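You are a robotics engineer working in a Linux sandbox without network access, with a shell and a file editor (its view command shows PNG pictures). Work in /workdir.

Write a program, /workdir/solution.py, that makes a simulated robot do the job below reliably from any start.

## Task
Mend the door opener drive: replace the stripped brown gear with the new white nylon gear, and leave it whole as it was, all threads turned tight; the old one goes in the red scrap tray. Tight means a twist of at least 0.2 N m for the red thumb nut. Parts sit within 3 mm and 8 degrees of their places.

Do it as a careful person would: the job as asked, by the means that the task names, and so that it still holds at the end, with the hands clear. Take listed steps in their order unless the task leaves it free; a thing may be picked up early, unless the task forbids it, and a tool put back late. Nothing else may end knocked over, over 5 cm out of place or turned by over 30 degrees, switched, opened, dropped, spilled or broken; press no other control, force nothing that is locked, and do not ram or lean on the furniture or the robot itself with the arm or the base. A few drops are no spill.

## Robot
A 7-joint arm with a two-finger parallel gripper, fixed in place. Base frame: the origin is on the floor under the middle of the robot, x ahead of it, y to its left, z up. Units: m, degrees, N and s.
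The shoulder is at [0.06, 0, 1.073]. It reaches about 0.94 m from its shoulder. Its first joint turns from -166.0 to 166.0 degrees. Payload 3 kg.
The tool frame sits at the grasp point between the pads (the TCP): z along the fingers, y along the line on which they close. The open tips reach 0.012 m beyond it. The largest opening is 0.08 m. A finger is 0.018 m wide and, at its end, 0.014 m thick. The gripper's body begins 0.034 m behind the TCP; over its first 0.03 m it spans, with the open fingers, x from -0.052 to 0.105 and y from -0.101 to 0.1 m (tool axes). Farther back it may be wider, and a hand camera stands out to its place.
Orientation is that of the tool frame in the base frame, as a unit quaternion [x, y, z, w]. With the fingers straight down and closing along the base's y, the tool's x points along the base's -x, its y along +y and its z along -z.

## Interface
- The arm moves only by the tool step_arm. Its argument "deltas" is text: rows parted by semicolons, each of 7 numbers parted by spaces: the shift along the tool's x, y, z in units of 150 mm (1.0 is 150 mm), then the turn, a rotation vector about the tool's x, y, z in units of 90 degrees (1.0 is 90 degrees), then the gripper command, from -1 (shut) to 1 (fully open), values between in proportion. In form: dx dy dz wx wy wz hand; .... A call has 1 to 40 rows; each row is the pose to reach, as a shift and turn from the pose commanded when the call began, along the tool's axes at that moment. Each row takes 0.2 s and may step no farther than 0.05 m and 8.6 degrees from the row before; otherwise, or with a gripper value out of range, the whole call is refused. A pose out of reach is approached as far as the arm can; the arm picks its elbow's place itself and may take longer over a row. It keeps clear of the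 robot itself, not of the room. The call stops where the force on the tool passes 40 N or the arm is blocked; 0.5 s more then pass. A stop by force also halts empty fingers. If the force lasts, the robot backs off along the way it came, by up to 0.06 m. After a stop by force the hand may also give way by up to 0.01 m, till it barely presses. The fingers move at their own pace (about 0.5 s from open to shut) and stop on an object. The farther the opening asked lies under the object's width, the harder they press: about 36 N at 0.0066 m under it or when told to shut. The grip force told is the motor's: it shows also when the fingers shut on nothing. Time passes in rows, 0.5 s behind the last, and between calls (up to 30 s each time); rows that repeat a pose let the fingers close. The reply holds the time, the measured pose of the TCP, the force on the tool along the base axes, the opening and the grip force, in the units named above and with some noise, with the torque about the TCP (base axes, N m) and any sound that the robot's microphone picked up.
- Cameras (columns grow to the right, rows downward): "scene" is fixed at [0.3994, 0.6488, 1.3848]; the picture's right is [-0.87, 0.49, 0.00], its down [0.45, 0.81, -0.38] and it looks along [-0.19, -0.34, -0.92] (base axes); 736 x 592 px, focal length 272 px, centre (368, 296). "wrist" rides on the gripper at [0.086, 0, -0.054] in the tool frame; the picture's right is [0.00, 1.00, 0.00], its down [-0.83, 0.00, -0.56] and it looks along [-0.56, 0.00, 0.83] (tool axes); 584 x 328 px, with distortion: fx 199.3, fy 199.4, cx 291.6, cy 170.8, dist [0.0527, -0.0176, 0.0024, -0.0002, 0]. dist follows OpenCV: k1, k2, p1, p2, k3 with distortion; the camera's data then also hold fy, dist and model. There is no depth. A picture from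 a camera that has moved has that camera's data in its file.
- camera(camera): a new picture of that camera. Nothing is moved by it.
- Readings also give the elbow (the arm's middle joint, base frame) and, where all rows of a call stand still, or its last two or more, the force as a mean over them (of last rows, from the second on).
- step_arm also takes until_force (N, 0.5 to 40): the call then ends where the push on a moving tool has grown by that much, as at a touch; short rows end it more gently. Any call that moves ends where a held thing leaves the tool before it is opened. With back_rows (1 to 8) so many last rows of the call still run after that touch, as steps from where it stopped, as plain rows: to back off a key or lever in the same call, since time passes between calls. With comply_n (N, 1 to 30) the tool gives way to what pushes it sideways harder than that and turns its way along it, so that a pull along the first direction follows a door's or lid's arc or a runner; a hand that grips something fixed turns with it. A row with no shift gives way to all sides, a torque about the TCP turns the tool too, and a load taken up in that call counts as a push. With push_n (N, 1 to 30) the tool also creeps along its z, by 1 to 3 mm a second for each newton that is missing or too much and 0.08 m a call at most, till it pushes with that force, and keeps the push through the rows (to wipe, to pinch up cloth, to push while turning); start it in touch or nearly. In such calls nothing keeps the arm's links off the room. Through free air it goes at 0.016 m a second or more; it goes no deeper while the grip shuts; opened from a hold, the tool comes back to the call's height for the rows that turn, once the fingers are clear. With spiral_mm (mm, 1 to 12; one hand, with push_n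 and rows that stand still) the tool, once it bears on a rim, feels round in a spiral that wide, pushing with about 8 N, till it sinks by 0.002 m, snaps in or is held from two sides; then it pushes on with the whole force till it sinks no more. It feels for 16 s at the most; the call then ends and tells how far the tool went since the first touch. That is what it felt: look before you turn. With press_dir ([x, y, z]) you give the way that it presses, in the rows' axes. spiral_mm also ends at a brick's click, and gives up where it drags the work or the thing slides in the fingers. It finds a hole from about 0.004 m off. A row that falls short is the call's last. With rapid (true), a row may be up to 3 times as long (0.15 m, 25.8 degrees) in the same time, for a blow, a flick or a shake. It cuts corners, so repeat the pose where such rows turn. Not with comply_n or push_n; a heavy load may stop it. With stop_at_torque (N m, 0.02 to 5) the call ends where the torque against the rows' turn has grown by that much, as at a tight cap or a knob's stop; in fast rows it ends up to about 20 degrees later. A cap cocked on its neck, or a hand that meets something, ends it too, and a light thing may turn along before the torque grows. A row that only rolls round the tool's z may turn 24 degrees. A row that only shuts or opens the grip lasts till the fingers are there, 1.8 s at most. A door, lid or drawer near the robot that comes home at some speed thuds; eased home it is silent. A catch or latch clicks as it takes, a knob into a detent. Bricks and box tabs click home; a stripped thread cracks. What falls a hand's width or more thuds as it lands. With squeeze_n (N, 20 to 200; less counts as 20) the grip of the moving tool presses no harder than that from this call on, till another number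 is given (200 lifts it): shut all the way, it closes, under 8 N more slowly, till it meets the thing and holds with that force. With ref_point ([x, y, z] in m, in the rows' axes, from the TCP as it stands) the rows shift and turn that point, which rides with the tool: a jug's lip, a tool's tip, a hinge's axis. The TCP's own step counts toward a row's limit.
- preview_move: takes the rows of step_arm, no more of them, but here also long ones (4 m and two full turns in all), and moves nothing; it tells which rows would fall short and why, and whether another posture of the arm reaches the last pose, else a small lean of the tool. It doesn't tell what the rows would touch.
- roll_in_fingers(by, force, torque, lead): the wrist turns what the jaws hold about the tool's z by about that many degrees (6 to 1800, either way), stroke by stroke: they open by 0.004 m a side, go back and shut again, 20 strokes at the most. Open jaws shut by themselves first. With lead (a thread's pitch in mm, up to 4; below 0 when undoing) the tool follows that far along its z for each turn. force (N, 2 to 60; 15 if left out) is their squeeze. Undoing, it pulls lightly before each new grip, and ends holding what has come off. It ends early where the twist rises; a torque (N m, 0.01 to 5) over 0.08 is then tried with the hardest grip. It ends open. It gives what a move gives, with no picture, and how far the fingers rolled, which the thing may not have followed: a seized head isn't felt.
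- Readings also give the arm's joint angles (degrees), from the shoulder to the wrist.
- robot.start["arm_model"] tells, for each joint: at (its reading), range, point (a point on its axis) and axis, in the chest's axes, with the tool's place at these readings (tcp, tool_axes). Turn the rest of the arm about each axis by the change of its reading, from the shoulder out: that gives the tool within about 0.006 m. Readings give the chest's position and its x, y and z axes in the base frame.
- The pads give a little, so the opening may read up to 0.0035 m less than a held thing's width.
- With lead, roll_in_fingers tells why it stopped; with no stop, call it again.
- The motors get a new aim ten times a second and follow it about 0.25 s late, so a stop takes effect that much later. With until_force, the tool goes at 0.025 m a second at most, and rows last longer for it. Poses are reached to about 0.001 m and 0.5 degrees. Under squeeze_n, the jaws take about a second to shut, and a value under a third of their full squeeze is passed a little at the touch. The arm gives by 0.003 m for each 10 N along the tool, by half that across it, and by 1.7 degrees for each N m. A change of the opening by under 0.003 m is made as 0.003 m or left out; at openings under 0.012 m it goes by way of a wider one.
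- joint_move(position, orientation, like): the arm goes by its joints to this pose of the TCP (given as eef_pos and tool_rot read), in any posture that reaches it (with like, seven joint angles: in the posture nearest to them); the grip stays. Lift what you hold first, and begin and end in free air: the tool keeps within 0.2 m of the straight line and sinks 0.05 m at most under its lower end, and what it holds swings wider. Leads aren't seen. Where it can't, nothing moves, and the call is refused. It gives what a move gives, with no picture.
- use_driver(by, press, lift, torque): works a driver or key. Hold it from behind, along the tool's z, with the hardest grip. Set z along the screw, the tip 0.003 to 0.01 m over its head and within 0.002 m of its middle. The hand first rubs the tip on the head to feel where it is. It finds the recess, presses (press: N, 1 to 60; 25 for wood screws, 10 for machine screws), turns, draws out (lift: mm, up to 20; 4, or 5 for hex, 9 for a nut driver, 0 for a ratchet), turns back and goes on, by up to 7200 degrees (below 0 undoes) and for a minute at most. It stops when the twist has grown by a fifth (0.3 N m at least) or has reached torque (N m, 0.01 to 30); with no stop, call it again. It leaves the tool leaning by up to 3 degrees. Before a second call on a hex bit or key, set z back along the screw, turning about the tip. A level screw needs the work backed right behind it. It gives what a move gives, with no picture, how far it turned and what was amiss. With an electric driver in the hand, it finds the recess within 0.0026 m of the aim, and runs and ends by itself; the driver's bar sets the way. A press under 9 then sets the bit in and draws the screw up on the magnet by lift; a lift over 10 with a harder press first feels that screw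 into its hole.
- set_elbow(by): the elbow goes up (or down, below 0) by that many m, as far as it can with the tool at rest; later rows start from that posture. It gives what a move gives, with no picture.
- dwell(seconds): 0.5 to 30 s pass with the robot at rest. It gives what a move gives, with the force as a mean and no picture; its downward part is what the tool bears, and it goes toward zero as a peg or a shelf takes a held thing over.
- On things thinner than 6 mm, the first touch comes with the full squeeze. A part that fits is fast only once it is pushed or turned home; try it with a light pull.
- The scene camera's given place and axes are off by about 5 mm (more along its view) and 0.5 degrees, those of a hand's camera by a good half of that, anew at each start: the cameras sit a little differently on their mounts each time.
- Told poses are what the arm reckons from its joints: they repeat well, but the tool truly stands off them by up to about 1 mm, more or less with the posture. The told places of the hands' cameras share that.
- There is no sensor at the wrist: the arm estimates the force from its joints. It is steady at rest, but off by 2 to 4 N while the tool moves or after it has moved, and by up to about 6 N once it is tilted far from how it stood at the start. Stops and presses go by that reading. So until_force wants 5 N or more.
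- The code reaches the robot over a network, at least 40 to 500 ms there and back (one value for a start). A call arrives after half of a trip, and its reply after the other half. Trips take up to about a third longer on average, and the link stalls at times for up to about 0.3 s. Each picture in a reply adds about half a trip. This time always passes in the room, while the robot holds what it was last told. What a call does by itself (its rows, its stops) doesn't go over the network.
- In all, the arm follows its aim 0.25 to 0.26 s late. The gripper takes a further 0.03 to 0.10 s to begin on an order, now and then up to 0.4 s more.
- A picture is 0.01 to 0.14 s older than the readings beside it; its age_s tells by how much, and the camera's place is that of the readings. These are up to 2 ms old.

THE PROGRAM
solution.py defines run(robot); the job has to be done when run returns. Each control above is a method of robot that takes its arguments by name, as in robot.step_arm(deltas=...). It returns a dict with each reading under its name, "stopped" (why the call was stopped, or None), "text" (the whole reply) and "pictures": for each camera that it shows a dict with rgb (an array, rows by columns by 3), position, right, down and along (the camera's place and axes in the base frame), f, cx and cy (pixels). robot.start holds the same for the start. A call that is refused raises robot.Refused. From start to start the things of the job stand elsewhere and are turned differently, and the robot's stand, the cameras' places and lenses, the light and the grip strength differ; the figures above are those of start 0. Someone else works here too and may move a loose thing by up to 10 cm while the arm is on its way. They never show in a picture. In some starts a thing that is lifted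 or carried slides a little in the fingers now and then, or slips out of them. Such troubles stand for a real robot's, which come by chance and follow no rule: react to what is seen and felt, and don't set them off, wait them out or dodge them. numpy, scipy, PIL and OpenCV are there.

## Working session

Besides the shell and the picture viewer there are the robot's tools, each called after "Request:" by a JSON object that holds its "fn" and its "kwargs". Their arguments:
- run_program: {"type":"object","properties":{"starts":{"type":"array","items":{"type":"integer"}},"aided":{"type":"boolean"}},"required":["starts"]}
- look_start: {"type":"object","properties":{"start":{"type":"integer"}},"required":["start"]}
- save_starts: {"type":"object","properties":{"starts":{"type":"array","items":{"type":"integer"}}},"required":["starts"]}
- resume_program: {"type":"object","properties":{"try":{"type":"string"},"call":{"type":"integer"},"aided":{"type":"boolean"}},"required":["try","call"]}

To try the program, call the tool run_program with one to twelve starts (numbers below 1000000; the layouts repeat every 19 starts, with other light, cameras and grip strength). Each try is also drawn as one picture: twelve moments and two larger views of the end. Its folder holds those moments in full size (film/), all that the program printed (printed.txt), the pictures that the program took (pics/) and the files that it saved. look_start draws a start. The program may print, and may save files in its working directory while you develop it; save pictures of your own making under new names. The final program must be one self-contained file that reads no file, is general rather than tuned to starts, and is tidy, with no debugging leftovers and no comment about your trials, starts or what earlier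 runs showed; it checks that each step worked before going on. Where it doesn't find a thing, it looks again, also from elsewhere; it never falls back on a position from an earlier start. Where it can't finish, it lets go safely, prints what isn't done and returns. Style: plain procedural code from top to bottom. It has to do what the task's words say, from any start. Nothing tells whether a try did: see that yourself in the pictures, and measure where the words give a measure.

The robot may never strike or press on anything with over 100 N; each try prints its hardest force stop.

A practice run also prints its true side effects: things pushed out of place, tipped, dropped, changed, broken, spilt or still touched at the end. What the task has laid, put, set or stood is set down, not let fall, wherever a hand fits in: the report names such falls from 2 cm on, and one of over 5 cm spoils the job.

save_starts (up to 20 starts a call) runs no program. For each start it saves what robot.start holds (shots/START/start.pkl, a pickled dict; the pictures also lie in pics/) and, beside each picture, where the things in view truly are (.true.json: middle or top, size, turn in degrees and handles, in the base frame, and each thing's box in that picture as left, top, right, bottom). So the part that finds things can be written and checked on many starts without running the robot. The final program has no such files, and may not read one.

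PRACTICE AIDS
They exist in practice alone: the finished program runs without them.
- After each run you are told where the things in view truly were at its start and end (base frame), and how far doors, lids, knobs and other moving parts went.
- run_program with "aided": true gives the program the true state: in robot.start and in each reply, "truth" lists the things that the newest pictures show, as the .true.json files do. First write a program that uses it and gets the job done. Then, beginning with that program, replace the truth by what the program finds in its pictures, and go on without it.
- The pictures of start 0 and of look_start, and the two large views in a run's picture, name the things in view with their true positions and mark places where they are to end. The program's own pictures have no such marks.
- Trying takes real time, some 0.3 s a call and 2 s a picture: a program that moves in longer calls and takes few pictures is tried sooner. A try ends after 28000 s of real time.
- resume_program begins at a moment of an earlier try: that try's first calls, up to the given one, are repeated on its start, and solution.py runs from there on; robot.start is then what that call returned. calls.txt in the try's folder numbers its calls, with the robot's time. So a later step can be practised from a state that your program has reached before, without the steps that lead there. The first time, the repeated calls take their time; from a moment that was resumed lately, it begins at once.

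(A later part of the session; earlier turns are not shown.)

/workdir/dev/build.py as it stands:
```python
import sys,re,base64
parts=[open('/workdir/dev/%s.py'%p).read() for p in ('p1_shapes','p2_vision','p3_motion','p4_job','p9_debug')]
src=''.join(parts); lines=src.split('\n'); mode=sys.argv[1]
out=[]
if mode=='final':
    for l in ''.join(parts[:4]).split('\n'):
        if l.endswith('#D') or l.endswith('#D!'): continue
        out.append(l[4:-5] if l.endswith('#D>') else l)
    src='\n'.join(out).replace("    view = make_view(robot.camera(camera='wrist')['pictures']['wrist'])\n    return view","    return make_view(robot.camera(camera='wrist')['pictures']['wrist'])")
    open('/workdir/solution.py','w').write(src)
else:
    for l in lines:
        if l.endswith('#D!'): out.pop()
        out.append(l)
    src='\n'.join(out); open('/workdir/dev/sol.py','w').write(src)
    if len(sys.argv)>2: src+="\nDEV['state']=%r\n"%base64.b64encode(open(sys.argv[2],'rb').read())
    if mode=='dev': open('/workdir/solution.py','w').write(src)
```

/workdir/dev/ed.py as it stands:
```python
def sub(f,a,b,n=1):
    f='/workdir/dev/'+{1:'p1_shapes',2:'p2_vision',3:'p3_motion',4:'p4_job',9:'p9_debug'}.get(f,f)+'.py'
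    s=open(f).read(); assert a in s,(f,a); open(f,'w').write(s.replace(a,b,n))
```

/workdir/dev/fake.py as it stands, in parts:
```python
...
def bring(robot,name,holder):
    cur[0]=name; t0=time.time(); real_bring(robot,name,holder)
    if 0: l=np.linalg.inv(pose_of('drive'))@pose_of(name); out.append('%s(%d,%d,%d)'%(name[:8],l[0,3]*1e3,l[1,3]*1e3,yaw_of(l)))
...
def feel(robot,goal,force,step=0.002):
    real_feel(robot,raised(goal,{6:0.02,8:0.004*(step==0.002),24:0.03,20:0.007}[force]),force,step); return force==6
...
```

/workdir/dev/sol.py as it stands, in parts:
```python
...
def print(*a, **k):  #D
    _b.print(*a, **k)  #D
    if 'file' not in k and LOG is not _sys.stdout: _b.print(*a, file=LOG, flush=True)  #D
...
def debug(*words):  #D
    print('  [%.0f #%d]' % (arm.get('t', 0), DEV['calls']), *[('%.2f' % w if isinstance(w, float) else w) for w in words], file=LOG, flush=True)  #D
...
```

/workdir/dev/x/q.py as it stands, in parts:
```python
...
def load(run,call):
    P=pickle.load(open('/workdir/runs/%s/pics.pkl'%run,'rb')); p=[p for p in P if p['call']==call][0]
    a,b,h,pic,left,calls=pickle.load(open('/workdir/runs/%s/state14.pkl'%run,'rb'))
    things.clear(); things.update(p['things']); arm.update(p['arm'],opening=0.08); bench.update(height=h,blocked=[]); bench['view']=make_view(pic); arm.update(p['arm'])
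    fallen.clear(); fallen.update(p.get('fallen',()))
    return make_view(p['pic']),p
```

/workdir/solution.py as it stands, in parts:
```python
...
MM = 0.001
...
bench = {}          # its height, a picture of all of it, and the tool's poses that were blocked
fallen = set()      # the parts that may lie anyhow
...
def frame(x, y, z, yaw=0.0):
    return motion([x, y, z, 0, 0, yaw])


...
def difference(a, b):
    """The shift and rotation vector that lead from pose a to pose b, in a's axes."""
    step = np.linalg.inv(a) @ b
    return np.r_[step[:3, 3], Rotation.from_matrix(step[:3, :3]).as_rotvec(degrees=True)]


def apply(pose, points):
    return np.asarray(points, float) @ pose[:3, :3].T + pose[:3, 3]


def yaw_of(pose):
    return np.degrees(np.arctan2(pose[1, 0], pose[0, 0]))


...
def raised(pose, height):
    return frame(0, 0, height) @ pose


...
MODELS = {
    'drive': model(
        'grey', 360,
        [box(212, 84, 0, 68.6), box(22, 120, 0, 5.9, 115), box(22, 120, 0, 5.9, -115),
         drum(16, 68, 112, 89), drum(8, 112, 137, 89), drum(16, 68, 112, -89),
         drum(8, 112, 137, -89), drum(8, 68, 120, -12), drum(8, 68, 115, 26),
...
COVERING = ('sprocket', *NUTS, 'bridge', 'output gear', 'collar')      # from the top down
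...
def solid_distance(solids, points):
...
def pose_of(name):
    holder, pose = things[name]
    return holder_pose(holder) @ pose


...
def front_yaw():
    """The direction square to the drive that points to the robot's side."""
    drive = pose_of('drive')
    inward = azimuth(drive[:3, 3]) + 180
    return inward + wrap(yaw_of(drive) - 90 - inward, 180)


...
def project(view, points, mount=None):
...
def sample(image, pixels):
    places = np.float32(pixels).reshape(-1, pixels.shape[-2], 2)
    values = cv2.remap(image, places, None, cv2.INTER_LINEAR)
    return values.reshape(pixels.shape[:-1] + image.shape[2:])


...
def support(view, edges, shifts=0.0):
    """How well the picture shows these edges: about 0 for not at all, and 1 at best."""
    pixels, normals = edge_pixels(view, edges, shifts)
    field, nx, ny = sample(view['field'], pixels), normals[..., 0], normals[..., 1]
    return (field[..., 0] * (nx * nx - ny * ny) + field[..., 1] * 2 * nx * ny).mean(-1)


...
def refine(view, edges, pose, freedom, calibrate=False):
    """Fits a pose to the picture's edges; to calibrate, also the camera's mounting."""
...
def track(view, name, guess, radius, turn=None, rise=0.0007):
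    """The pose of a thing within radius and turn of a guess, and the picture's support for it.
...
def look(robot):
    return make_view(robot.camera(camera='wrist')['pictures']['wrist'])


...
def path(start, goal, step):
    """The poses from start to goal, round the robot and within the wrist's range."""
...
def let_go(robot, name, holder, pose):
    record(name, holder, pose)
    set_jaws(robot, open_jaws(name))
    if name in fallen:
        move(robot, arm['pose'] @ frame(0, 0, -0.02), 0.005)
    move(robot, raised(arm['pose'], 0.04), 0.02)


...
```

```bash
cd /workdir && cat > /tmp/e.py <<'EOF'
import sys; sys.path.insert(0,'/workdir/dev')
from ed import sub
sub(1,"""    outer = solid_distance(shape['solids'], local)
    return np.maximum(outer, -solid_distance(shape['hollow'], local)) if 'hollow' in shape else outer
""","""    gaps = solid_distance(shape['solids'], local)
    return np.maximum(gaps, -solid_distance(shape['hollow'], local)) if 'hollow' in shape else gaps
""")
sub(2,"""              'brass': -blue - 0.2, 'brown': np.minimum(red - blue + 0.4 * grooves - 0.2, 0.33 - red),
""","""              'brass': -blue - 0.2,
              'brown': np.minimum(red - blue + 0.4 * grooves - 0.2, 0.33 - red),
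""")
sub(2,"""    scores = np.array([sample(inside, project(view, apply(pose, inner) + shifts[:, None])).mean(1)
                       + sample(outside, project(view, apply(pose, outer) + shifts[:, None])).mean(1)
                       for pose in poses])
""","""    scores = np.array([sum(sample(image, project(view, apply(pose, ring) + shifts[:, None])).mean(1)
                           for image, ring in ((inside, inner), (outside, outer)))
                       for pose in poses])
""")
sub(2,"""    if (np.linalg.inv(pose) @ view['camera'])[2, 3] < 0.06 or sample(view['free'], pixels).min() < 1:
""","""    camera_height = (np.linalg.inv(pose) @ view['camera'])[2, 3]
    if camera_height < 0.06 or sample(view['free'], pixels).min() < 1:
""")
sub(2,"""        fits = sorted((minimize(misfit, fit, method='Nelder-Mead',
                                options=dict(initial_simplex=fit + simplex, maxfev=150)).x
                       for fit in fits), key=misfit)[:keep]
""","""        fits = sorted((minimize(misfit, guess, method='Nelder-Mead',
                                options=dict(initial_simplex=guess + simplex, maxfev=150)).x
                       for guess in fits), key=misfit)[:keep]
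""")
sub(2,"""    refine(view, np.empty((0, 6)), np.eye(4), np.zeros(6), calibrate=True)
    return support(view, pads)
""","""    refine(view, np.empty((0, 6)), np.eye(4), np.zeros(6), calibrate=True)
""")
sub(3,"    _, a, b, corner, _, _ = shape['solids'][0] / MM\n","    a, b = shape['solids'][0, 1:3] / MM\n")
sub(4,"""    point = apply(frame(*pose_of('drive')[:2, 3], bench['height'], front_yaw()), [back, along, 0.36])
""","""    drive = frame(*pose_of('drive')[:2, 3], bench['height'], front_yaw())
    point = apply(drive, [back, along, 0.36])
""")
sub(4,"""    in_tray = solid_distance(MODELS['tray']['solids'], apply(np.linalg.inv(pose_of('tray')), middle))
    fallen.discard(name)
    if name == 'brown gear' and in_tray < 0.005:
""","""    in_tray = apply(np.linalg.inv(pose_of('tray')), middle)
    fallen.discard(name)
    if name == 'brown gear' and solid_distance(MODELS['tray']['solids'], in_tray) < 0.005:
""")
sub(4,"key=lambda fit: fit[1])","key=lambda found: found[1])")
sub(4,"""    if holder == 'tray':
        pose, score = track(look(robot), 'tray', pose_of('tray'), 0.01)
        debug('tray', difference(pose_of('tray'), pose) * ([1000] * 3 + [1] * 3), 'edges %.2f' % score)  #D
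        if score < 0.35:
            raise RuntimeError('the tray is not where it was')
    touched = feel(robot, raised(tool, 0.014), 8, 0.003) or feel(robot, raised(tool, -0.02), 6, 0.001)
""","""    if holder == 'tray' and track(look(robot), 'tray', pose_of('tray'), 0.01)[1] < 0.35:
        raise RuntimeError('the tray is not where it was')
    touched = (feel(robot, raised(tool, 0.014), 8, 0.003)
               or feel(robot, raised(tool, -0.02), 6, 0.001))
""")
sub(4,"""    let_go(robot, name, holder, part if name in fallen else frame(*part[:2, 3], floor, yaw_of(part)))
""","""    upright = frame(*part[:2, 3], floor, yaw_of(part))
    let_go(robot, name, holder, part if name in fallen else upright)
""")
sub(4,"""    steps += [(name, 'drive') for name in ('white gear', *reversed(COVERING))]
""","""    steps += [(name, 'drive') for name in ('white gear', *reversed(COVERING))]
    steps += [('brown gear', 'tray')]       # once more, in case someone has moved it meanwhile
""")
sub(4,"""        bring(robot, 'brown gear', 'tray')      # in case someone has moved it meanwhile
""","")
sub(4,"""        print('Not done: %s.' % ', '.join('%s to the %s' % step for step in steps))
""","""        print('Still to do or check: %s.' % ', '.join('%s to the %s' % step for step in steps))
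""")
EOF
python3 /tmp/e.py && python3 dev/build.py lib && python3 dev/fake.py 1 2>&1 | tail -2 && python3 dev/build.py final && awk 'length>100{print FNR": "$0}' solution.py; python3 -c "import solution"; cp solution.py dev/final_v1.py; grep -n "align_camera" solution.py
```

```text
The drive is mended and the old gear is in the scrap tray.
1 t 425 calls 254 cpu 9
679:def align_camera(view):
1009:    align_camera(view)
```

Request:
{"fn": "run_program", "kwargs": {"starts": [107,108,109,110,111,112,113,114,115,116,117,118]}}

```text
start 107: the program ran to its end; ended at 1207 s after 332 calls; force stops 0; side effects: none; picture: runs/038_start107/film.png
truly, at the start (base frame, m): white nylon gear middle [0.791, 0.202, 0.754], turned -112.0 degrees; output gear middle [0.685, 0.345, 0.854], turned -52.0 degrees; gear bridge middle [0.669, 0.366, 0.858], turned -52.0 degrees; red thumb nut middle [0.614, 0.436, 0.873], turned -52.0 degrees; red thumb nut middle [0.724, 0.296, 0.873], turned -52.0 degrees; drive sprocket middle [0.685, 0.345, 0.879], turned -52.0 degrees; stripped brown gear middle [0.662, 0.375, 0.826], turned -52.0 degrees; scrap tray top [0.572, 0.588, 0.744], turned -86.0 degrees; motor pinion middle [0.638, 0.405, 0.819], turned to 0.0 degrees (shut 0.0, open 360.0); door opener drive middle [0.669, 0.366, 0.809], turned -52.0 degrees
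truly, at the end (base frame, m): white nylon gear middle [0.661, 0.374, 0.826], turned -124.0 degrees; output gear middle [0.684, 0.344, 0.854], turned -52.0 degrees; gear bridge middle [0.669, 0.365, 0.858], turned -52.0 degrees; red thumb nut middle [0.614, 0.435, 0.873], turned 154.0 degrees; red thumb nut middle [0.723, 0.294, 0.873], turned 141.0 degrees; drive sprocket middle [0.684, 0.344, 0.879], turned -49.0 degrees; stripped brown gear middle [0.575, 0.568, 0.758], turned -80.0 degrees; scrap tray top [0.572, 0.588, 0.744], turned -86.0 degrees; motor pinion middle [0.638, 0.404, 0.819], turned to 0.0 degrees (shut 0.0, open 360.0); door opener drive middle [0.668, 0.365, 0.809], turned -52.0 degrees
truly, parts that move: motor pinion turns from 0 (shut) to 360 (open) degrees: 0 at the start, 0 to 0 on the way, 0 at the end
The drive is mended and the old gear is in the scrap tray.

start 108: the program ran to its end; ended at 1201 s after 339 calls; force stops 0; side effects: none; picture: runs/038_start108/film.png
truly, at the start (base frame, m): white nylon gear middle [0.906, 0.138, 0.754], turned -31.0 degrees; output gear middle [0.667, 0.292, 0.854], turned -56.0 degrees; gear bridge middle [0.652, 0.313, 0.858], turned -56.0 degrees; red thumb nut middle [0.602, 0.387, 0.873], turned -56.0 degrees; red thumb nut middle [0.702, 0.24, 0.873], turned -56.0 degrees; drive sprocket middle [0.667, 0.291, 0.879], turned -56.0 degrees; stripped brown gear middle [0.645, 0.323, 0.826], turned -56.0 degrees; scrap tray top [0.515, 0.551, 0.744], turned -54.0 degrees
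truly, at the end (base frame, m): white nylon gear middle [0.646, 0.323, 0.826], turned 16.0 degrees; output gear middle [0.667, 0.292, 0.854], turned -55.0 degrees; gear bridge middle [0.652, 0.313, 0.858], turned -56.0 degrees; red thumb nut middle [0.602, 0.387, 0.873], turned 58.0 degrees; red thumb nut middle [0.702, 0.239, 0.873], turned 136.0 degrees; drive sprocket middle [0.667, 0.291, 0.879], turned -52.0 degrees; stripped brown gear middle [0.524, 0.556, 0.758], turned -79.0 degrees; scrap tray top [0.515, 0.551, 0.744], turned -54.0 degrees; motor pinion middle [0.624, 0.354, 0.819], turned to 0.0 degrees (shut 0.0, open 360.0); door opener drive middle [0.652, 0.313, 0.809], turned -56.0 degrees; red scrap tray middle [0.515, 0.551, 0.755], turned -54.0 degrees
truly, parts that move: motor pinion turns from 0 (shut) to 360 (open) degrees: 0 at the start, 0 to 0 on the way, 0 at the end
The drive is mended and the old gear is in the scrap tray.

start 109: the program ran to its end; ended at 1347 s after 374 calls; force stops 0; side effects: none; picture: runs/038_start109/film.png
truly, at the start (base frame, m): white nylon gear middle [0.562, 0.217, 0.754], turned -42.0 degrees; output gear middle [0.479, 0.431, 0.854], turned -45.0 degrees; gear bridge middle [0.46, 0.45, 0.858], turned -45.0 degrees; red thumb nut middle [0.398, 0.513, 0.873], turned -45.0 degrees; red thumb nut middle [0.523, 0.387, 0.873], turned -45.0 degrees; drive sprocket middle [0.479, 0.431, 0.879], turned -45.0 degrees; stripped brown gear middle [0.452, 0.458, 0.826], turned -45.0 degrees; scrap tray top [0.207, 0.552, 0.744], turned -36.0 degrees; motor pinion middle [0.425, 0.485, 0.819], turned to 0.0 degrees (shut 0.0, open 360.0); door opener drive middle [0.46,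 0.45, 0.809], turned -45.0 degrees
truly, at the end (base frame, m): white nylon gear middle [0.451, 0.458, 0.826], turned -10.0 degrees; output gear middle [0.478, 0.43, 0.854], turned -45.0 degrees; gear bridge middle [0.46, 0.449, 0.858], turned -45.0 degrees; red thumb nut middle [0.397, 0.512, 0.873], turned -152.0 degrees; red thumb nut middle [0.522, 0.385, 0.873], turned -172.0 degrees; drive sprocket middle [0.478, 0.43, 0.879], turned -41.0 degrees; stripped brown gear middle [0.192, 0.565, 0.758], turned -46.0 degrees; scrap tray top [0.207, 0.552, 0.744], turned -36.0 degrees; red scrap tray middle [0.207, 0.552, 0.755], turned -36.0 degrees; motor pinion middle [0.424, 0.484, 0.819], turned to 0.0 degrees (shut 0.0, open 360.0); door opener drive middle [0.46, 0.449, 0.809], turned -46.0 degrees
truly, parts that move: motor pinion turns from 0 (shut) to 360 (open) degrees: 0 at the start, 0 to 0 on the way, 0 at the end
Trying again: the fingers missed the white gear.
Trying again: the bridge slipped.
The drive is mended and the old gear is in the scrap tray.

start 110: the program ran to its end; ended at 1569 s after 517 calls; force stops 0; side effects: none; picture: runs/038_start110/film.png
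truly, at the start (base frame, m): white nylon gear middle [0.667, 0.42, 0.754], turned 5.0 degrees; output gear middle [0.473, 0.52, 0.854], turned -33.0 degrees; gear bridge middle [0.452, 0.534, 0.858], turned -33.0 degrees; red thumb nut middle [0.377, 0.582, 0.873], turned -33.0 degrees; red thumb nut middle [0.526, 0.486, 0.873], turned -33.0 degrees; drive sprocket middle [0.474, 0.52, 0.879], turned -33.0 degrees; stripped brown gear middle [0.441, 0.54, 0.826], turned -33.0 degrees; scrap tray top [0.26, 0.675, 0.744], turned -21.0 degrees; motor pinion middle [0.41, 0.561, 0.819], turned to 0.0 degrees (shut 0.0, open 360.0); door opener drive middle [0.452, 0.534, 0.809], turned -33.0 degrees
truly, at the end (base frame, m): white nylon gear middle [0.441, 0.54, 0.826], turned -33.0 degrees; output gear middle [0.473, 0.519, 0.854], turned -32.0 degrees; gear bridge middle [0.451, 0.534, 0.858], turned -33.0 degrees; red thumb nut middle [0.377, 0.582, 0.873], turned -152.0 degrees; red thumb nut middle [0.526, 0.485, 0.873], turned -174.0 degrees; drive sprocket middle [0.473, 0.519, 0.879], turned -28.0 degrees; stripped brown gear middle [0.259, 0.67, 0.758], turned -46.0 degrees; scrap tray top [0.26, 0.675, 0.744], turned -21.0 degrees; motor pinion middle [0.409, 0.561, 0.819], turned to 0.3 degrees (shut 0.0, open 360.0); door opener drive middle [0.451, 0.534, 0.809], turned -33.0 degrees; red scrap tray middle [0.26, 0.675, 0.755], turned -21.0 degrees
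truly, parts that move: motor pinion turns from 0 (shut) to 360 (open) degrees: 0 at the start, -0.4 to 0.3 on the way, 0.3 at the end
Trying again: the white gear slid in the fingers.
Trying again: the white gear sits askew in the fingers.
Trying again: the white gear does not go down to its seat.
Trying again: the white gear slipped.
The drive is mended and the old gear is in the scrap tray.

start 111: the program ran to its end; ended at 1215 s after 349 calls; force stops 0; side effects: none; picture: runs/038_start111/film.png
truly, at the start (base frame, m): white nylon gear middle [0.883, 0.266, 0.754], turned 113.0 degrees; output gear middle [0.651, 0.334, 0.854], turned -59.0 degrees; gear bridge middle [0.638, 0.356, 0.858], turned -59.0 degrees; red thumb nut middle [0.592, 0.432, 0.873], turned -59.0 degrees; red thumb nut middle [0.684, 0.28, 0.873], turned -59.0 degrees; drive sprocket middle [0.651, 0.334, 0.879], turned -59.0 degrees; stripped brown gear middle [0.631, 0.366, 0.826], turned -59.0 degrees; scrap tray top [0.461, 0.533, 0.744], turned -81.0 degrees; motor pinion middle [0.612, 0.399, 0.819], turned to 0.0 degrees (shut 0.0, open 360.0); door opener drive middle [0.638, 0.356, 0.809], turned -59.0 degrees; red scrap tray middle [0.461, 0.533, 0.755], turned -81.0 degrees
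truly, at the end (base frame, m): white nylon gear middle [0.631, 0.366, 0.826], turned 157.0 degrees; output gear middle [0.65, 0.333, 0.854], turned -59.0 degrees; gear bridge middle [0.637, 0.356, 0.858], turned -59.0 degrees; red thumb nut middle [0.591, 0.432, 0.873], turned 179.0 degrees; red thumb nut middle [0.682, 0.279, 0.873], turned 154.0 degrees; drive sprocket middle [0.65, 0.333, 0.879], turned -58.0 degrees; stripped brown gear middle [0.466, 0.513, 0.758], turned -75.0 degrees; scrap tray top [0.461, 0.533, 0.744], turned -81.0 degrees; motor pinion middle [0.611, 0.399, 0.819], turned to -0.0 degrees (shut 0.0, open 360.0); red scrap tray middle [0.461, 0.533, 0.755], turned -81.0 degrees; door opener drive middle [0.637, 0.356, 0.809], turned -59.0 degrees
truly, parts that move: motor pinion turns from 0 (shut) to 360 (open) degrees: 0 at the start, 0 to 0 on the way, -0 at the end
The drive is mended and the old gear is in the scrap tray.

start 112: the program ran to its end; ended at 1153 s after 323 calls; force stops 0; side effects: none; picture: runs/038_start112/film.png
truly, at the start (base frame, m): white nylon gear middle [0.731, 0.337, 0.754], turned 149.0 degrees; output gear middle [0.55, 0.555, 0.854], turned -35.0 degrees; gear bridge middle [0.528, 0.569, 0.858], turned -35.0 degrees; red thumb nut middle [0.455, 0.62, 0.873], turned -35.0 degrees; red thumb nut middle [0.601, 0.519, 0.873], turned -35.0 degrees; drive sprocket middle [0.55, 0.554, 0.879], turned -35.0 degrees; stripped brown gear middle [0.518, 0.576, 0.826], turned -35.0 degrees; scrap tray top [0.297, 0.783, 0.744], turned -39.0 degrees; motor pinion middle [0.487, 0.598, 0.819], turned to 0.0 degrees (shut 0.0, open 360.0); door opener drive middle [0.528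, 0.569, 0.809], turned -35.0 degrees
truly, at the end (base frame, m): white nylon gear middle [0.518, 0.576, 0.826], turned -143.0 degrees; output gear middle [0.549, 0.554, 0.854], turned -33.0 degrees; gear bridge middle [0.528, 0.569, 0.858], turned -35.0 degrees; red thumb nut middle [0.455, 0.62, 0.873], turned -179.0 degrees; red thumb nut middle [0.601, 0.518, 0.873], turned 157.0 degrees; drive sprocket middle [0.55, 0.554, 0.879], turned -32.0 degrees; stripped brown gear middle [0.294, 0.778, 0.758], turned -64.0 degrees; scrap tray top [0.297, 0.783, 0.744], turned -39.0 degrees; motor pinion middle [0.487, 0.598, 0.819], turned to 0.0 degrees (shut 0.0, open 360.0)
truly, parts that move: motor pinion turns from 0 (shut) to 360 (open) degrees: 0 at the start, 0 to 0 on the way, 0 at the end
The drive is mended and the old gear is in the scrap tray.

start 113: the program ran to its end; ended at 1154 s after 331 calls; force stops 0; side effects: none; picture: runs/038_start113/film.png
truly, at the start (base frame, m): white nylon gear middle [0.565, 0.283, 0.754], turned 121.0 degrees; output gear middle [0.595, 0.48, 0.854], turned -47.0 degrees; gear bridge middle [0.577, 0.499, 0.858], turned -47.0 degrees; red thumb nut middle [0.516, 0.563, 0.873], turned -47.0 degrees; red thumb nut middle [0.638, 0.434, 0.873], turned -47.0 degrees; drive sprocket middle [0.595, 0.479, 0.879], turned -47.0 degrees; stripped brown gear middle [0.569, 0.507, 0.826], turned -47.0 degrees; scrap tray top [0.492, 0.743, 0.744], turned -40.0 degrees; motor pinion middle [0.542, 0.535, 0.819], turned to 0.0 degrees (shut 0.0, open 360.0); door opener drive middle [0.577, 0.499, 0.809], turned -47.0 degrees
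truly, at the end (base frame, m): white nylon gear middle [0.568, 0.507, 0.826], turned 169.0 degrees; output gear middle [0.594, 0.479, 0.854], turned -46.0 degrees; gear bridge middle [0.576, 0.498, 0.858], turned -47.0 degrees; red thumb nut middle [0.515, 0.563, 0.873], turned -172.0 degrees; red thumb nut middle [0.637, 0.433, 0.873], turned 159.0 degrees; drive sprocket middle [0.594, 0.478, 0.879], turned -46.0 degrees; stripped brown gear middle [0.489, 0.739, 0.758], turned -79.0 degrees; scrap tray top [0.492, 0.743, 0.744], turned -40.0 degrees; motor pinion middle [0.542, 0.534, 0.819], turned to -0.0 degrees (shut 0.0, open 360.0); door opener drive middle [0.576, 0.498, 0.809], turned -47.0 degrees
truly, parts that move: motor pinion turns from 0 (shut) to 360 (open) degrees: 0 at the start, 0 to 0 on the way, -0 at the end
The drive is mended and the old gear is in the scrap tray.

start 114: the program ran to its end; ended at 1190 s after 358 calls; force stops 0; side effects: none; picture: runs/038_start114/film.png
truly, at the start (base frame, m): white nylon gear middle [0.76, 0.534, 0.754], turned -2.0 degrees; output gear middle [0.534, 0.582, 0.854], turned -40.0 degrees; gear bridge middle [0.514, 0.599, 0.858], turned -40.0 degrees; red thumb nut middle [0.445, 0.656, 0.873], turned -40.0 degrees; red thumb nut middle [0.582, 0.542, 0.873], turned -40.0 degrees; drive sprocket middle [0.534, 0.582, 0.879], turned -40.0 degrees; stripped brown gear middle [0.505, 0.606, 0.826], turned -40.0 degrees; scrap tray top [0.287, 0.767, 0.744], turned -76.0 degrees
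truly, at the end (base frame, m): white nylon gear middle [0.505, 0.606, 0.826], turned -40.0 degrees; output gear middle [0.534, 0.582, 0.854], turned -40.0 degrees; gear bridge middle [0.514, 0.599, 0.858], turned -40.0 degrees; red thumb nut middle [0.446, 0.656, 0.873], turned -173.0 degrees; red thumb nut middle [0.582, 0.542, 0.873], turned 151.0 degrees; drive sprocket middle [0.534, 0.582, 0.879], turned -36.0 degrees; stripped brown gear middle [0.293, 0.751, 0.758], turned -41.0 degrees; scrap tray top [0.287, 0.767, 0.744], turned -76.0 degrees; motor pinion middle [0.475, 0.631, 0.819], turned to 0.0 degrees (shut 0.0, open 360.0)
truly, parts that move: motor pinion turns from 0 (shut) to 360 (open) degrees: 0 at the start, 0 to 0 on the way, 0 at the end
Trying again: the fingers met something over the bridge.
The drive is mended and the old gear is in the scrap tray.

start 115: the program ran to its end; ended at 1292 s after 341 calls; force stops 0; side effects: none; picture: runs/038_start115/film.png
truly, at the start (base frame, m): white nylon gear middle [0.787, 0.256, 0.754], turned -5.0 degrees; output gear middle [0.599, 0.374, 0.854], turned -44.0 degrees; gear bridge middle [0.58, 0.392, 0.858], turned -44.0 degrees; red thumb nut middle [0.515, 0.453, 0.873], turned -44.0 degrees; red thumb nut middle [0.644, 0.33, 0.873], turned -44.0 degrees; drive sprocket middle [0.599, 0.374, 0.879], turned -44.0 degrees; stripped brown gear middle [0.571, 0.4, 0.826], turned -44.0 degrees; scrap tray top [0.444, 0.55, 0.744], turned -45.0 degrees
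truly, at the end (base frame, m): white nylon gear middle [0.571, 0.4, 0.826], turned 64.0 degrees; output gear middle [0.598, 0.374, 0.854], turned -43.0 degrees; gear bridge middle [0.58, 0.392, 0.858], turned -44.0 degrees; red thumb nut middle [0.515, 0.453, 0.873], turned -172.0 degrees; red thumb nut middle [0.644, 0.33, 0.873], turned 149.0 degrees; drive sprocket middle [0.599, 0.373, 0.879], turned -42.0 degrees; stripped brown gear middle [0.451, 0.556, 0.758], turned -69.0 degrees; scrap tray top [0.444, 0.55, 0.744], turned -45.0 degrees; motor pinion middle [0.544, 0.426, 0.819], turned to 0.0 degrees (shut 0.0, open 360.0); door opener drive middle [0.58, 0.392, 0.809], turned -44.0 degrees; red scrap tray middle [0.444, 0.55, 0.755], turned -45.0 degrees
truly, parts that move: motor pinion turns from 0 (shut) to 360 (open) degrees: 0 at the start, 0 to 0 on the way, 0 at the end
The drive is mended and the old gear is in the scrap tray.

start 116: the program ran to its end; ended at 1193 s after 340 calls; force stops 0; side effects: none; picture: runs/038_start116/film.png
truly, at the start (base frame, m): white nylon gear middle [0.61, 0.45, 0.754], turned -168.0 degrees; output gear middle [0.438, 0.538, 0.854], turned -38.0 degrees; gear bridge middle [0.417, 0.554, 0.858], turned -38.0 degrees; red thumb nut middle [0.347, 0.608, 0.873], turned -38.0 degrees; red thumb nut middle [0.488, 0.499, 0.873], turned -38.0 degrees; drive sprocket middle [0.438, 0.538, 0.879], turned -38.0 degrees; stripped brown gear middle [0.408, 0.561, 0.826], turned -38.0 degrees; scrap tray top [0.19, 0.629, 0.744], turned -35.0 degrees; motor pinion middle [0.378, 0.584, 0.819], turned to 0.0 degrees (shut 0.0, open 360.0); door opener drive middle [0.417, 0.554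, 0.809], turned -38.0 degrees; red scrap tray middle [0.19, 0.629, 0.755], turned -35.0 degrees
truly, at the end (base frame, m): white nylon gear middle [0.407, 0.561, 0.826], turned -146.0 degrees; output gear middle [0.437, 0.537, 0.854], turned -38.0 degrees; gear bridge middle [0.417, 0.553, 0.858], turned -38.0 degrees; red thumb nut middle [0.347, 0.608, 0.873], turned -144.0 degrees; red thumb nut middle [0.487, 0.499, 0.873], turned -177.0 degrees; drive sprocket middle [0.437, 0.537, 0.879], turned -36.0 degrees; stripped brown gear middle [0.193, 0.629, 0.758], turned -44.0 degrees; scrap tray top [0.19, 0.629, 0.744], turned -35.0 degrees; motor pinion middle [0.377, 0.584, 0.819], turned to -0.0 degrees (shut 0.0, open 360.0); red scrap tray middle [0.19, 0.629, 0.755], turned -35.0 degrees; door opener drive middle [0.417, 0.553, 0.809], turned -38.0 degrees
truly, parts that move: motor pinion turns from 0 (shut) to 360 (open) degrees: 0 at the start, 0 to 0 on the way, -0 at the end
The drive is mended and the old gear is in the scrap tray.

start 117: the program ran to its end; ended at 1233 s after 328 calls; force stops 0; side effects: none; picture: runs/038_start117/film.png
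truly, at the start (base frame, m): white nylon gear middle [0.762, 0.305, 0.754], turned -123.0 degrees; output gear middle [0.601, 0.535, 0.854], turned -38.0 degrees; gear bridge middle [0.581, 0.551, 0.858], turned -38.0 degrees; red thumb nut middle [0.511, 0.606, 0.873], turned -38.0 degrees; red thumb nut middle [0.651, 0.496, 0.873], turned -38.0 degrees; drive sprocket middle [0.602, 0.535, 0.879], turned -38.0 degrees; stripped brown gear middle [0.571, 0.558, 0.826], turned -38.0 degrees; scrap tray top [0.403, 0.729, 0.744], turned -19.0 degrees; motor pinion middle [0.542, 0.582, 0.819], turned to 0.0 degrees (shut 0.0, open 360.0); door opener drive middle [0.581, 0.551, 0.809], turned -38.0 degrees; red scrap tray middle [0.403, 0.729, 0.755], turned -19.0 degrees
truly, at the end (base frame, m): white nylon gear middle [0.571, 0.558, 0.826], turned -74.0 degrees; output gear middle [0.601, 0.534, 0.854], turned -39.0 degrees; gear bridge middle [0.58, 0.55, 0.858], turned -39.0 degrees; red thumb nut middle [0.511, 0.606, 0.873], turned 174.0 degrees; red thumb nut middle [0.65, 0.495, 0.873], turned 137.0 degrees; drive sprocket middle [0.601, 0.534, 0.879], turned -33.0 degrees; stripped brown gear middle [0.383, 0.728, 0.758], turned -28.0 degrees; scrap tray top [0.403, 0.729, 0.744], turned -19.0 degrees; motor pinion middle [0.541, 0.581, 0.819], turned to 0.0 degrees (shut 0.0, open 360.0)
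truly, parts that move: motor pinion turns from 0 (shut) to 360 (open) degrees: 0 at the start, 0 to 0 on the way, 0 at the end
The drive is mended and the old gear is in the scrap tray.

start 118: the program ran to its end; ended at 1131 s after 333 calls; force stops 0; side effects: none; picture: runs/038_start118/film.png
truly, at the start (base frame, m): white nylon gear middle [0.558, 0.069, 0.754], turned -125.0 degrees; output gear middle [0.616, 0.279, 0.854], turned -57.0 degrees; gear bridge middle [0.601, 0.3, 0.858], turned -57.0 degrees; red thumb nut middle [0.553, 0.375, 0.873], turned -57.0 degrees; red thumb nut middle [0.65, 0.226, 0.873], turned -57.0 degrees; drive sprocket middle [0.616, 0.278, 0.879], turned -57.0 degrees; stripped brown gear middle [0.595, 0.31, 0.826], turned -57.0 degrees; scrap tray top [0.381, 0.503, 0.744], turned -95.0 degrees; motor pinion middle [0.574, 0.342, 0.819], turned to 0.0 degrees (shut 0.0, open 360.0); door opener drive middle [0.601, 0.3, 0.809], turned -57.0 degrees
truly, at the end (base frame, m): white nylon gear middle [0.595, 0.31, 0.826], turned -57.0 degrees; output gear middle [0.615, 0.278, 0.854], turned -56.0 degrees; gear bridge middle [0.601, 0.3, 0.858], turned -57.0 degrees; red thumb nut middle [0.553, 0.375, 0.873], turned -167.0 degrees; red thumb nut middle [0.649, 0.225, 0.873], turned 157.0 degrees; drive sprocket middle [0.615, 0.278, 0.879], turned -54.0 degrees; stripped brown gear middle [0.384, 0.523, 0.758], turned -59.0 degrees; scrap tray top [0.381, 0.503, 0.744], turned -95.0 degrees; red scrap tray middle [0.381, 0.503, 0.755], turned -95.0 degrees; motor pinion middle [0.574, 0.342, 0.819], turned to 0.0 degrees (shut 0.0, open 360.0); door opener drive middle [0.601, 0.3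, 0.809], turned -57.0 degrees
truly, parts that move: motor pinion turns from 0 (shut) to 360 (open) degrees: 0 at the start, 0 to 0 on the way, 0 at the end
The drive is mended and the old gear is in the scrap tray.
```

```bash
cd /workdir && python3 - <<'EOF'
import glob,re,numpy as np
for r in sorted(glob.glob('runs/03[37]_start*')):
    L=open(r+'/log.txt').read().split('\n'); out=[]
    for i,l in enumerate(L):
        m=re.search(r'(inspect sprocket \w+|in hand sprocket) \[(.*)\]',l)
        if m:
            v=[float(x) for x in m[2].split()]
            t=re.search(r'truth sprocket \[(.*)\]',L[i+1])
            out.append('%s %.1f%s'%(m[1].replace('inspect sprocket ','')[:2],v[5],'(%s)'%t[1].split()[3] if t else ''))
    print(r[5:],' | '.join(out))
EOF
ls runs/038_start110/pics | wc -l; ls runs/038_start107/pics | grep png | tr '\n' ' '
```

```text
033_start64 dr -0.6(-0.6) | be 2.0(0.3) | be -0.0(0.3) | in -1.8 | in -1.8 | dr -0.6(-0.1)
033_start65 dr 0.6(0.3) | be -0.6(-0.7) | be -0.4(-1.1) | in 4.7 | in 4.6 | dr 4.0(0.4)
033_start66 dr -0.4(0.1) | be -0.4(-1.6) | be 2.9(1.3) | in -2.0 | in -5.3 | dr 0.5(0.9)
033_start67 dr -0.0(-0.2) | be -0.0(-0.9) | be 0.3(-0.6) | in 0.7 | in -0.8 | dr 2.4(-0.1)
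033_start68 dr -0.7(-0.4) | be -0.0(-0.3) | be -0.4(-0.7) | in 2.4 | in 6.2 | dr 3.2(-0.9)
033_start69 dr -0.1(0.1) | be -0.5(-0.3) | be -0.7(-1.) | in 0.8 | in 2.3 | dr 3.7(-0.3)
033_start70 dr -0.1(0.2) | be -0.0(-0.7) | be 3.1(2.4) | in -1.6 | in -5.6 | dr -2.1(-0.9)
033_start71 dr 0.1(-0.1) | be 2.5(1.6) | be -1.2(0.3) | in 0.4 | in 0.0 | dr 4.0(-0.4)
033_start72 dr 0.1(0.3) | be 0.8(0.6) | be -0.1(0.5) | in 0.7 | in -0.6 | dr 1.0(0.1)
033_start73 dr -0.5(-0.5) | be 0.7(-0.2) | be 0.5(0.2) | in 0.8 | in -6.5 | dr 5.4(0.1)
033_start74 dr -0.4(-0.2) | be 5.2(-0.5) | be -0.3(-0.8) | in 3.3 | in -1.2 | dr 4.0(-0.9)
033_start75 dr -0.8(-0.9) | be 0.4(-1.4) | be 0.1(-1.2) | in 1.3 | in -5.6 | dr 2.2(0.1)
037_start76 dr -0.3(-0.) | be 6.5(-0.4) | be 0.4(0.) | in -1.7 | in 0.0 | dr 1.8(-0.2)
037_start77 dr -0.2(0.4) | be -0.0(-1.4) | be 4.1(2.7) | in -3.0 | in -4.0 | dr -2.5(-0.3)
037_start78 dr -0.4(-0.3) | dr 8.4(-0.5) | be 5.3(0.8) | be 1.9(2.7) | in -1.8 | in 5.7 | dr -2.3(-0.5)
037_start79 dr 0.1(-0.3) | be 0.5(0.4) | be 0.1(0.5) | in 1.1 | in -1.9 | be 3.8(-0.7) | in 1.7 | in 0.1 | dr 2.8(-0.7)
037_start80 dr -0.2(-0.1) | be 0.5(-0.3) | be 0.2(-0.1) | in 0.8 | in -5.2 | dr 2.4(-0.6)
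037_start81 dr -0.4(-0.5) | be 3.4(1.6) | be -2.4(-0.8) | in 0.5 | in -5.8 | dr 0.5(-0.9)
037_start82 dr 0.1(0.1) | be -0.5(-0.5) | be -1.0(-1.5) | in 3.8 | be -10.8(0.) | in -1.7 | in -0.6 | dr 2.2(-0.)
037_start83 dr 0.5(0.4) | be 7.8(-0.2) | be 0.2(0.) | in -0.6 | in -1.1 | dr 0.1(-0.2)
037_start84 dr -0.1(-0.4) | be -0.6(-0.8) | be -0.0(-0.8) | in 2.6 | in 2.0 | dr 2.1(-0.7)
037_start85 dr -0.1(0.3) | be 0.4(0.1) | be 0.3(0.4) | in 1.5 | in -5.2 | dr 1.4(-0.2)
037_start86 dr -0.5(-0.6) | be 0.7(-0.4) | be 0.3(-0.1) | in 2.4 | in -0.3 | dr 3.9(0.6)
037_start87 dr -0.6(-0.) | be 4.0(0.7) | be -2.8(-2.1) | in 2.4 | in 0.7 | dr 3.9(-0.4)
190
000_scene.png 000_wrist.png 001_wrist.png 003_wrist.png 005_wrist.png 008_wrist.png 014_wrist.png 019_wrist.png 039_wrist.png 043_wrist.png 070_wrist.png 072_wrist.png 097_wrist.png 102_wrist.png 120_wrist.png 123_wrist.png 138_wrist.png 141_wrist.png 157_wrist.png 161_wrist.png 164_wrist.png 173_wrist.png 181_wrist.png 184_wrist.png 187_wrist.png 190_wrist.png 195_wrist.png 200_wrist.png 207_wrist.png 210_wrist.png 215_wrist.png 219_wrist.png 225_wrist.png 228_wrist.png 232_wrist.png 238_wrist.png 244_wrist.png 247_wrist.png 251_wrist.png 256_wrist.png 265_wrist.png 269_wrist.png 273_wrist.png 277_wrist.png 305_wrist.png 307_wrist.png 311_wrist.png 315_wrist.png 337_wrist.png 340_wrist.png 344_wrist.png 348_wrist.png 357_wrist.png 360_wrist.png 363_wrist.png 
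```

```bash
cd /workdir && cat > dev/x/collar.py <<'EOF'
import sys,glob,json,re,numpy as np,cv2
tiles=[]
for r in sys.argv[1:]:
    js=sorted(f for f in glob.glob(r+'/pics/*_wrist.json') if 'true' not in f)
    cams=[json.load(open(f)) for f in js]
    P=np.array([c['position'] for c in cams]); A=np.array([c['along'] for c in cams]); R=np.array([c['right'] for c in cams]); D=np.array([c['down'] for c in cams])
    X=-0.56207*A-0.82709*D; Z=0.82709*A-0.56207*D
    T=P-0.0867*X+0.0537*Z
    # the sprocket's place on the drive: the last low picture over a high seat
    k=max(i for i in range(len(T)) if 0.94<T[i,2]<0.975)
    d=np.linalg.norm(T[:,:2]-T[k,:2],axis=1)
    c=[i for i in range(k) if d[i]<0.004 and abs(X[i]@X[k])<0.5]
    i=c[-1]
    im=cv2.imread(js[i].replace('.json','.png'))[20:200,180:400]
    im=cv2.resize(im,None,fx=1.5,fy=1.5,interpolation=cv2.INTER_CUBIC)
    cv2.putText(im,r.split('start')[1]+' #'+js[i].split('/')[-1][:3],(4,16),0,0.55,(0,255,255),1); tiles.append(im)
while len(tiles)%4: tiles.append(tiles[0]*0)
cv2.imwrite('/tmp/collars.png',np.vstack([np.hstack(tiles[i:i+4]) for i in range(0,len(tiles),4)]))
EOF
python3 dev/x/collar.py runs/038_start*
```

```text
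(no output)
```

View /tmp/collars.png

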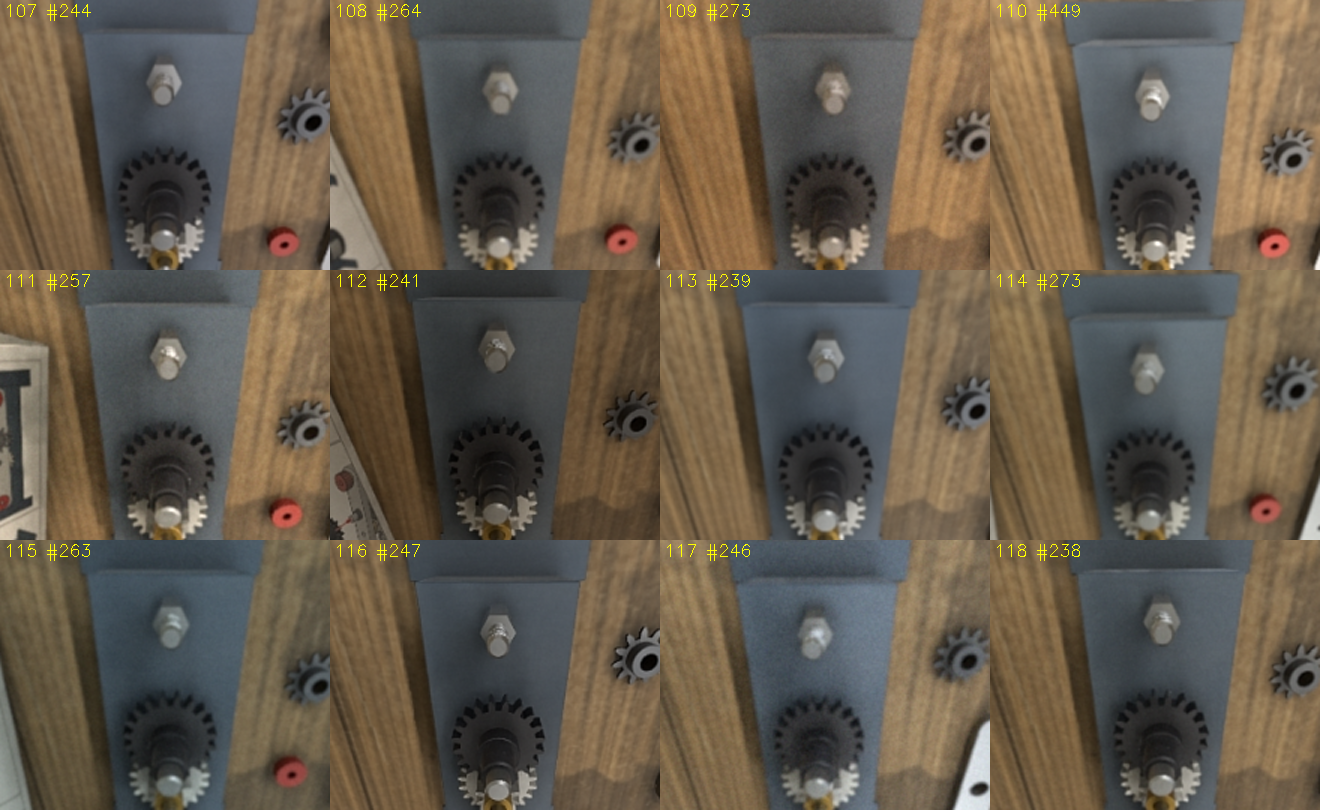

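```bash
cd /workdir && cat > dev/x/sheet.py <<'EOF'
import sys,glob,numpy as np,cv2
r,lo,hi=sys.argv[1],int(sys.argv[2]),int(sys.argv[3]); tiles=[]
for f in sorted(glob.glob(r+'/pics/*_wrist.png')):
    n=int(f.split('/')[-1].split('_')[0])
    if lo<=n<=hi:
        im=cv2.imread(f)[60:300,172:412].copy(); cv2.putText(im,str(n),(4,16),0,0.55,(0,255,255),1); tiles.append(im)
while len(tiles)%6: tiles.append(tiles[0]*0)
cv2.imwrite(sys.argv[4],np.vstack([np.hstack(tiles[i:i+6]) for i in range(0,len(tiles),6)]))
EOF
python3 dev/x/sheet.py runs/038_start110 175 345 /tmp/a.png; python3 dev/x/sheet.py runs/038_start114 273 310 /tmp/b.png
```

```text
(no output)
```

View /tmp/a.png

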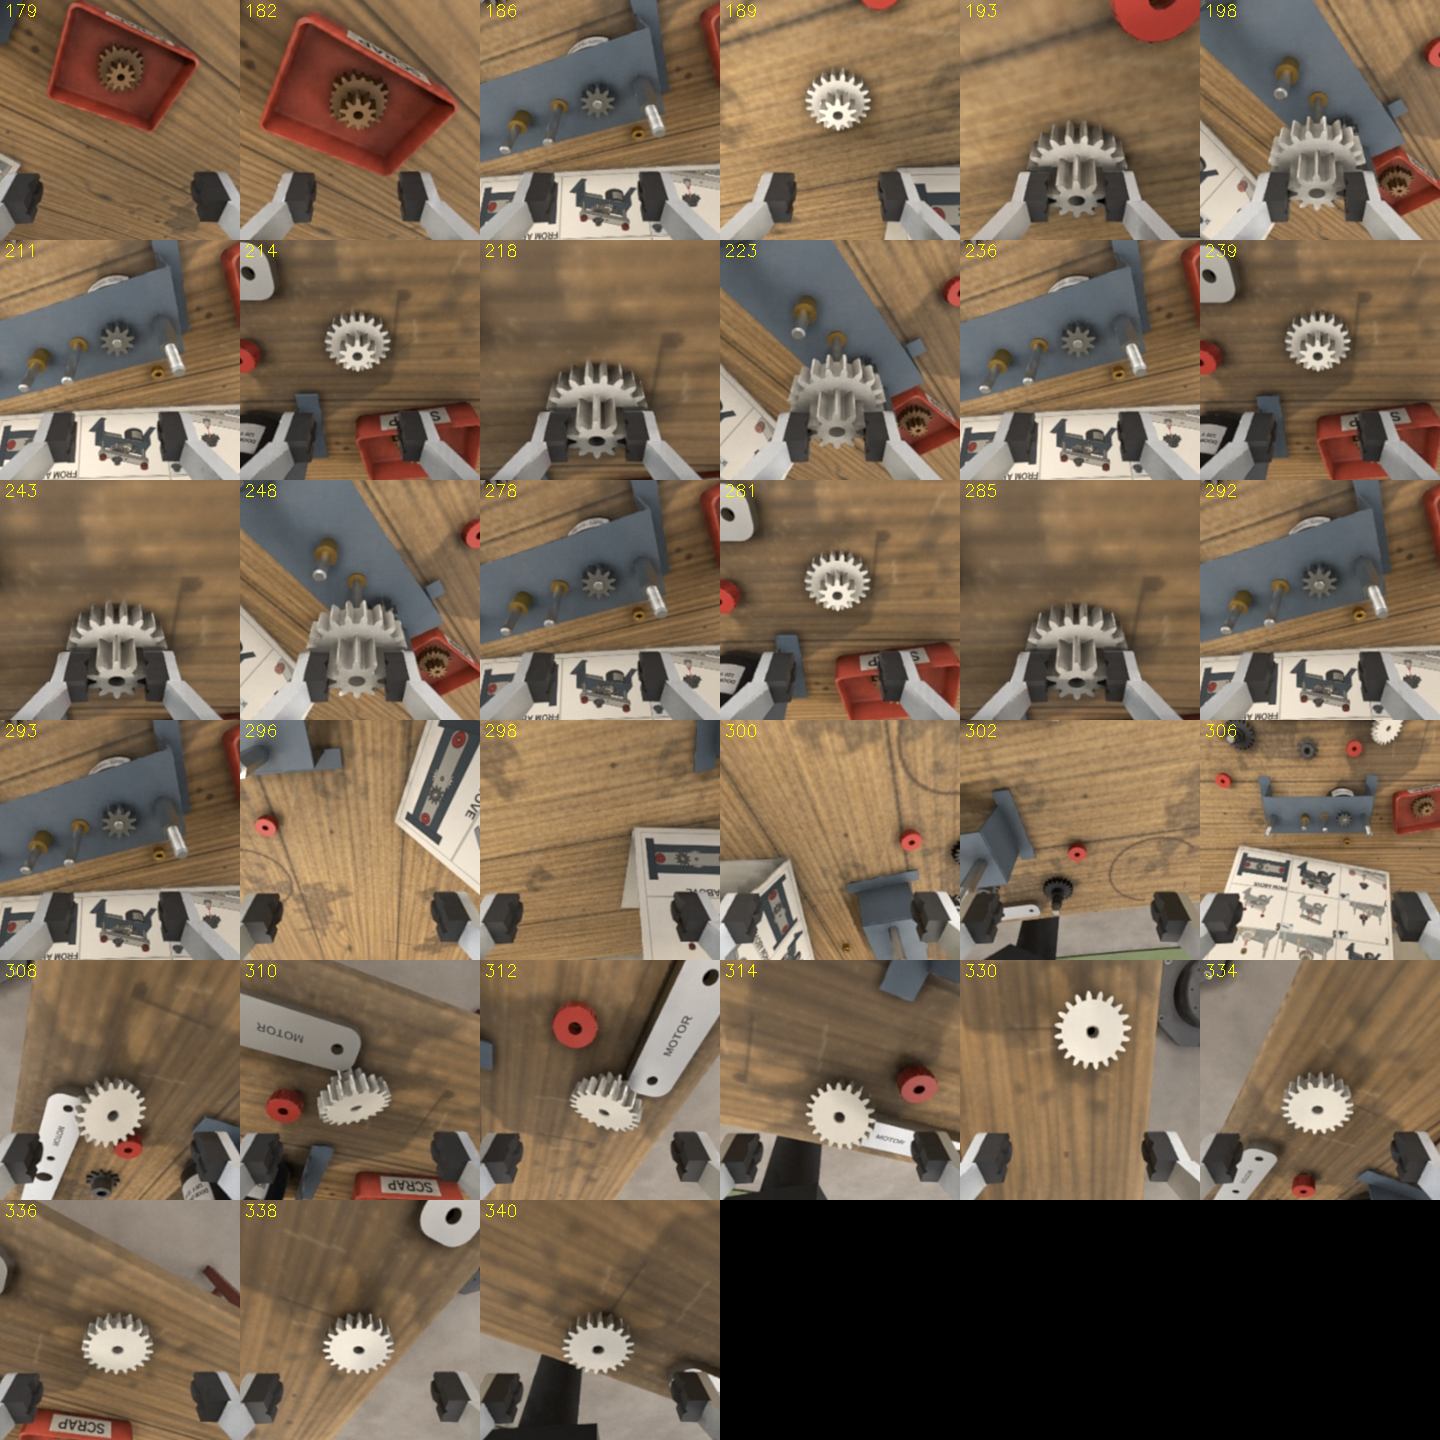

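View /tmp/b.png

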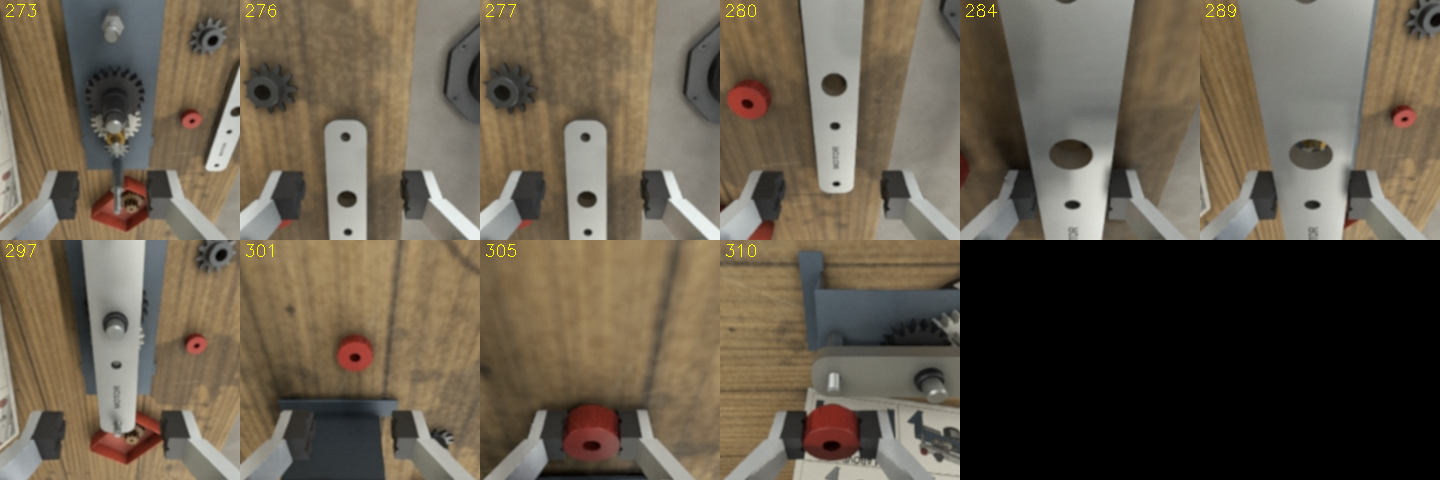

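```bash
cd /workdir && python3 dev/x/sheet.py runs/038_start114 95 150 /tmp/b.png; sed -n 70,105p runs/038_start114/calls.txt | tr '\n' ';'
```

```text
70 438.1 s step_arm;71 439.5 s step_arm;72 442.6 s step_arm;73 446.7 s step_arm;74 447.7 s step_arm;75 448.6 s step_arm;76 450.0 s step_arm;77 451.0 s step_arm;78 452.0 s step_arm;79 452.1 s camera;80 453.2 s step_arm;81 454.2 s step_arm;82 456.2 s step_arm;83 456.3 s camera;84 459.5 s step_arm;85 461.9 s step_arm;86 462.9 s step_arm;87 465.3 s step_arm;88 466.4 s step_arm;89 468.2 s step_arm;90 469.5 s step_arm;91 472.8 s step_arm;92 476.8 s step_arm;93 477.8 s step_arm;94 478.7 s step_arm;95 480.1 s step_arm;96 481.1 s step_arm;97 482.1 s step_arm;98 482.2 s camera;99 483.4 s step_arm;100 485.4 s step_arm;101 485.5 s camera;102 487.8 s step_arm;103 491.0 s step_arm;104 492.0 s step_arm;105 494.4 s step_arm;
```

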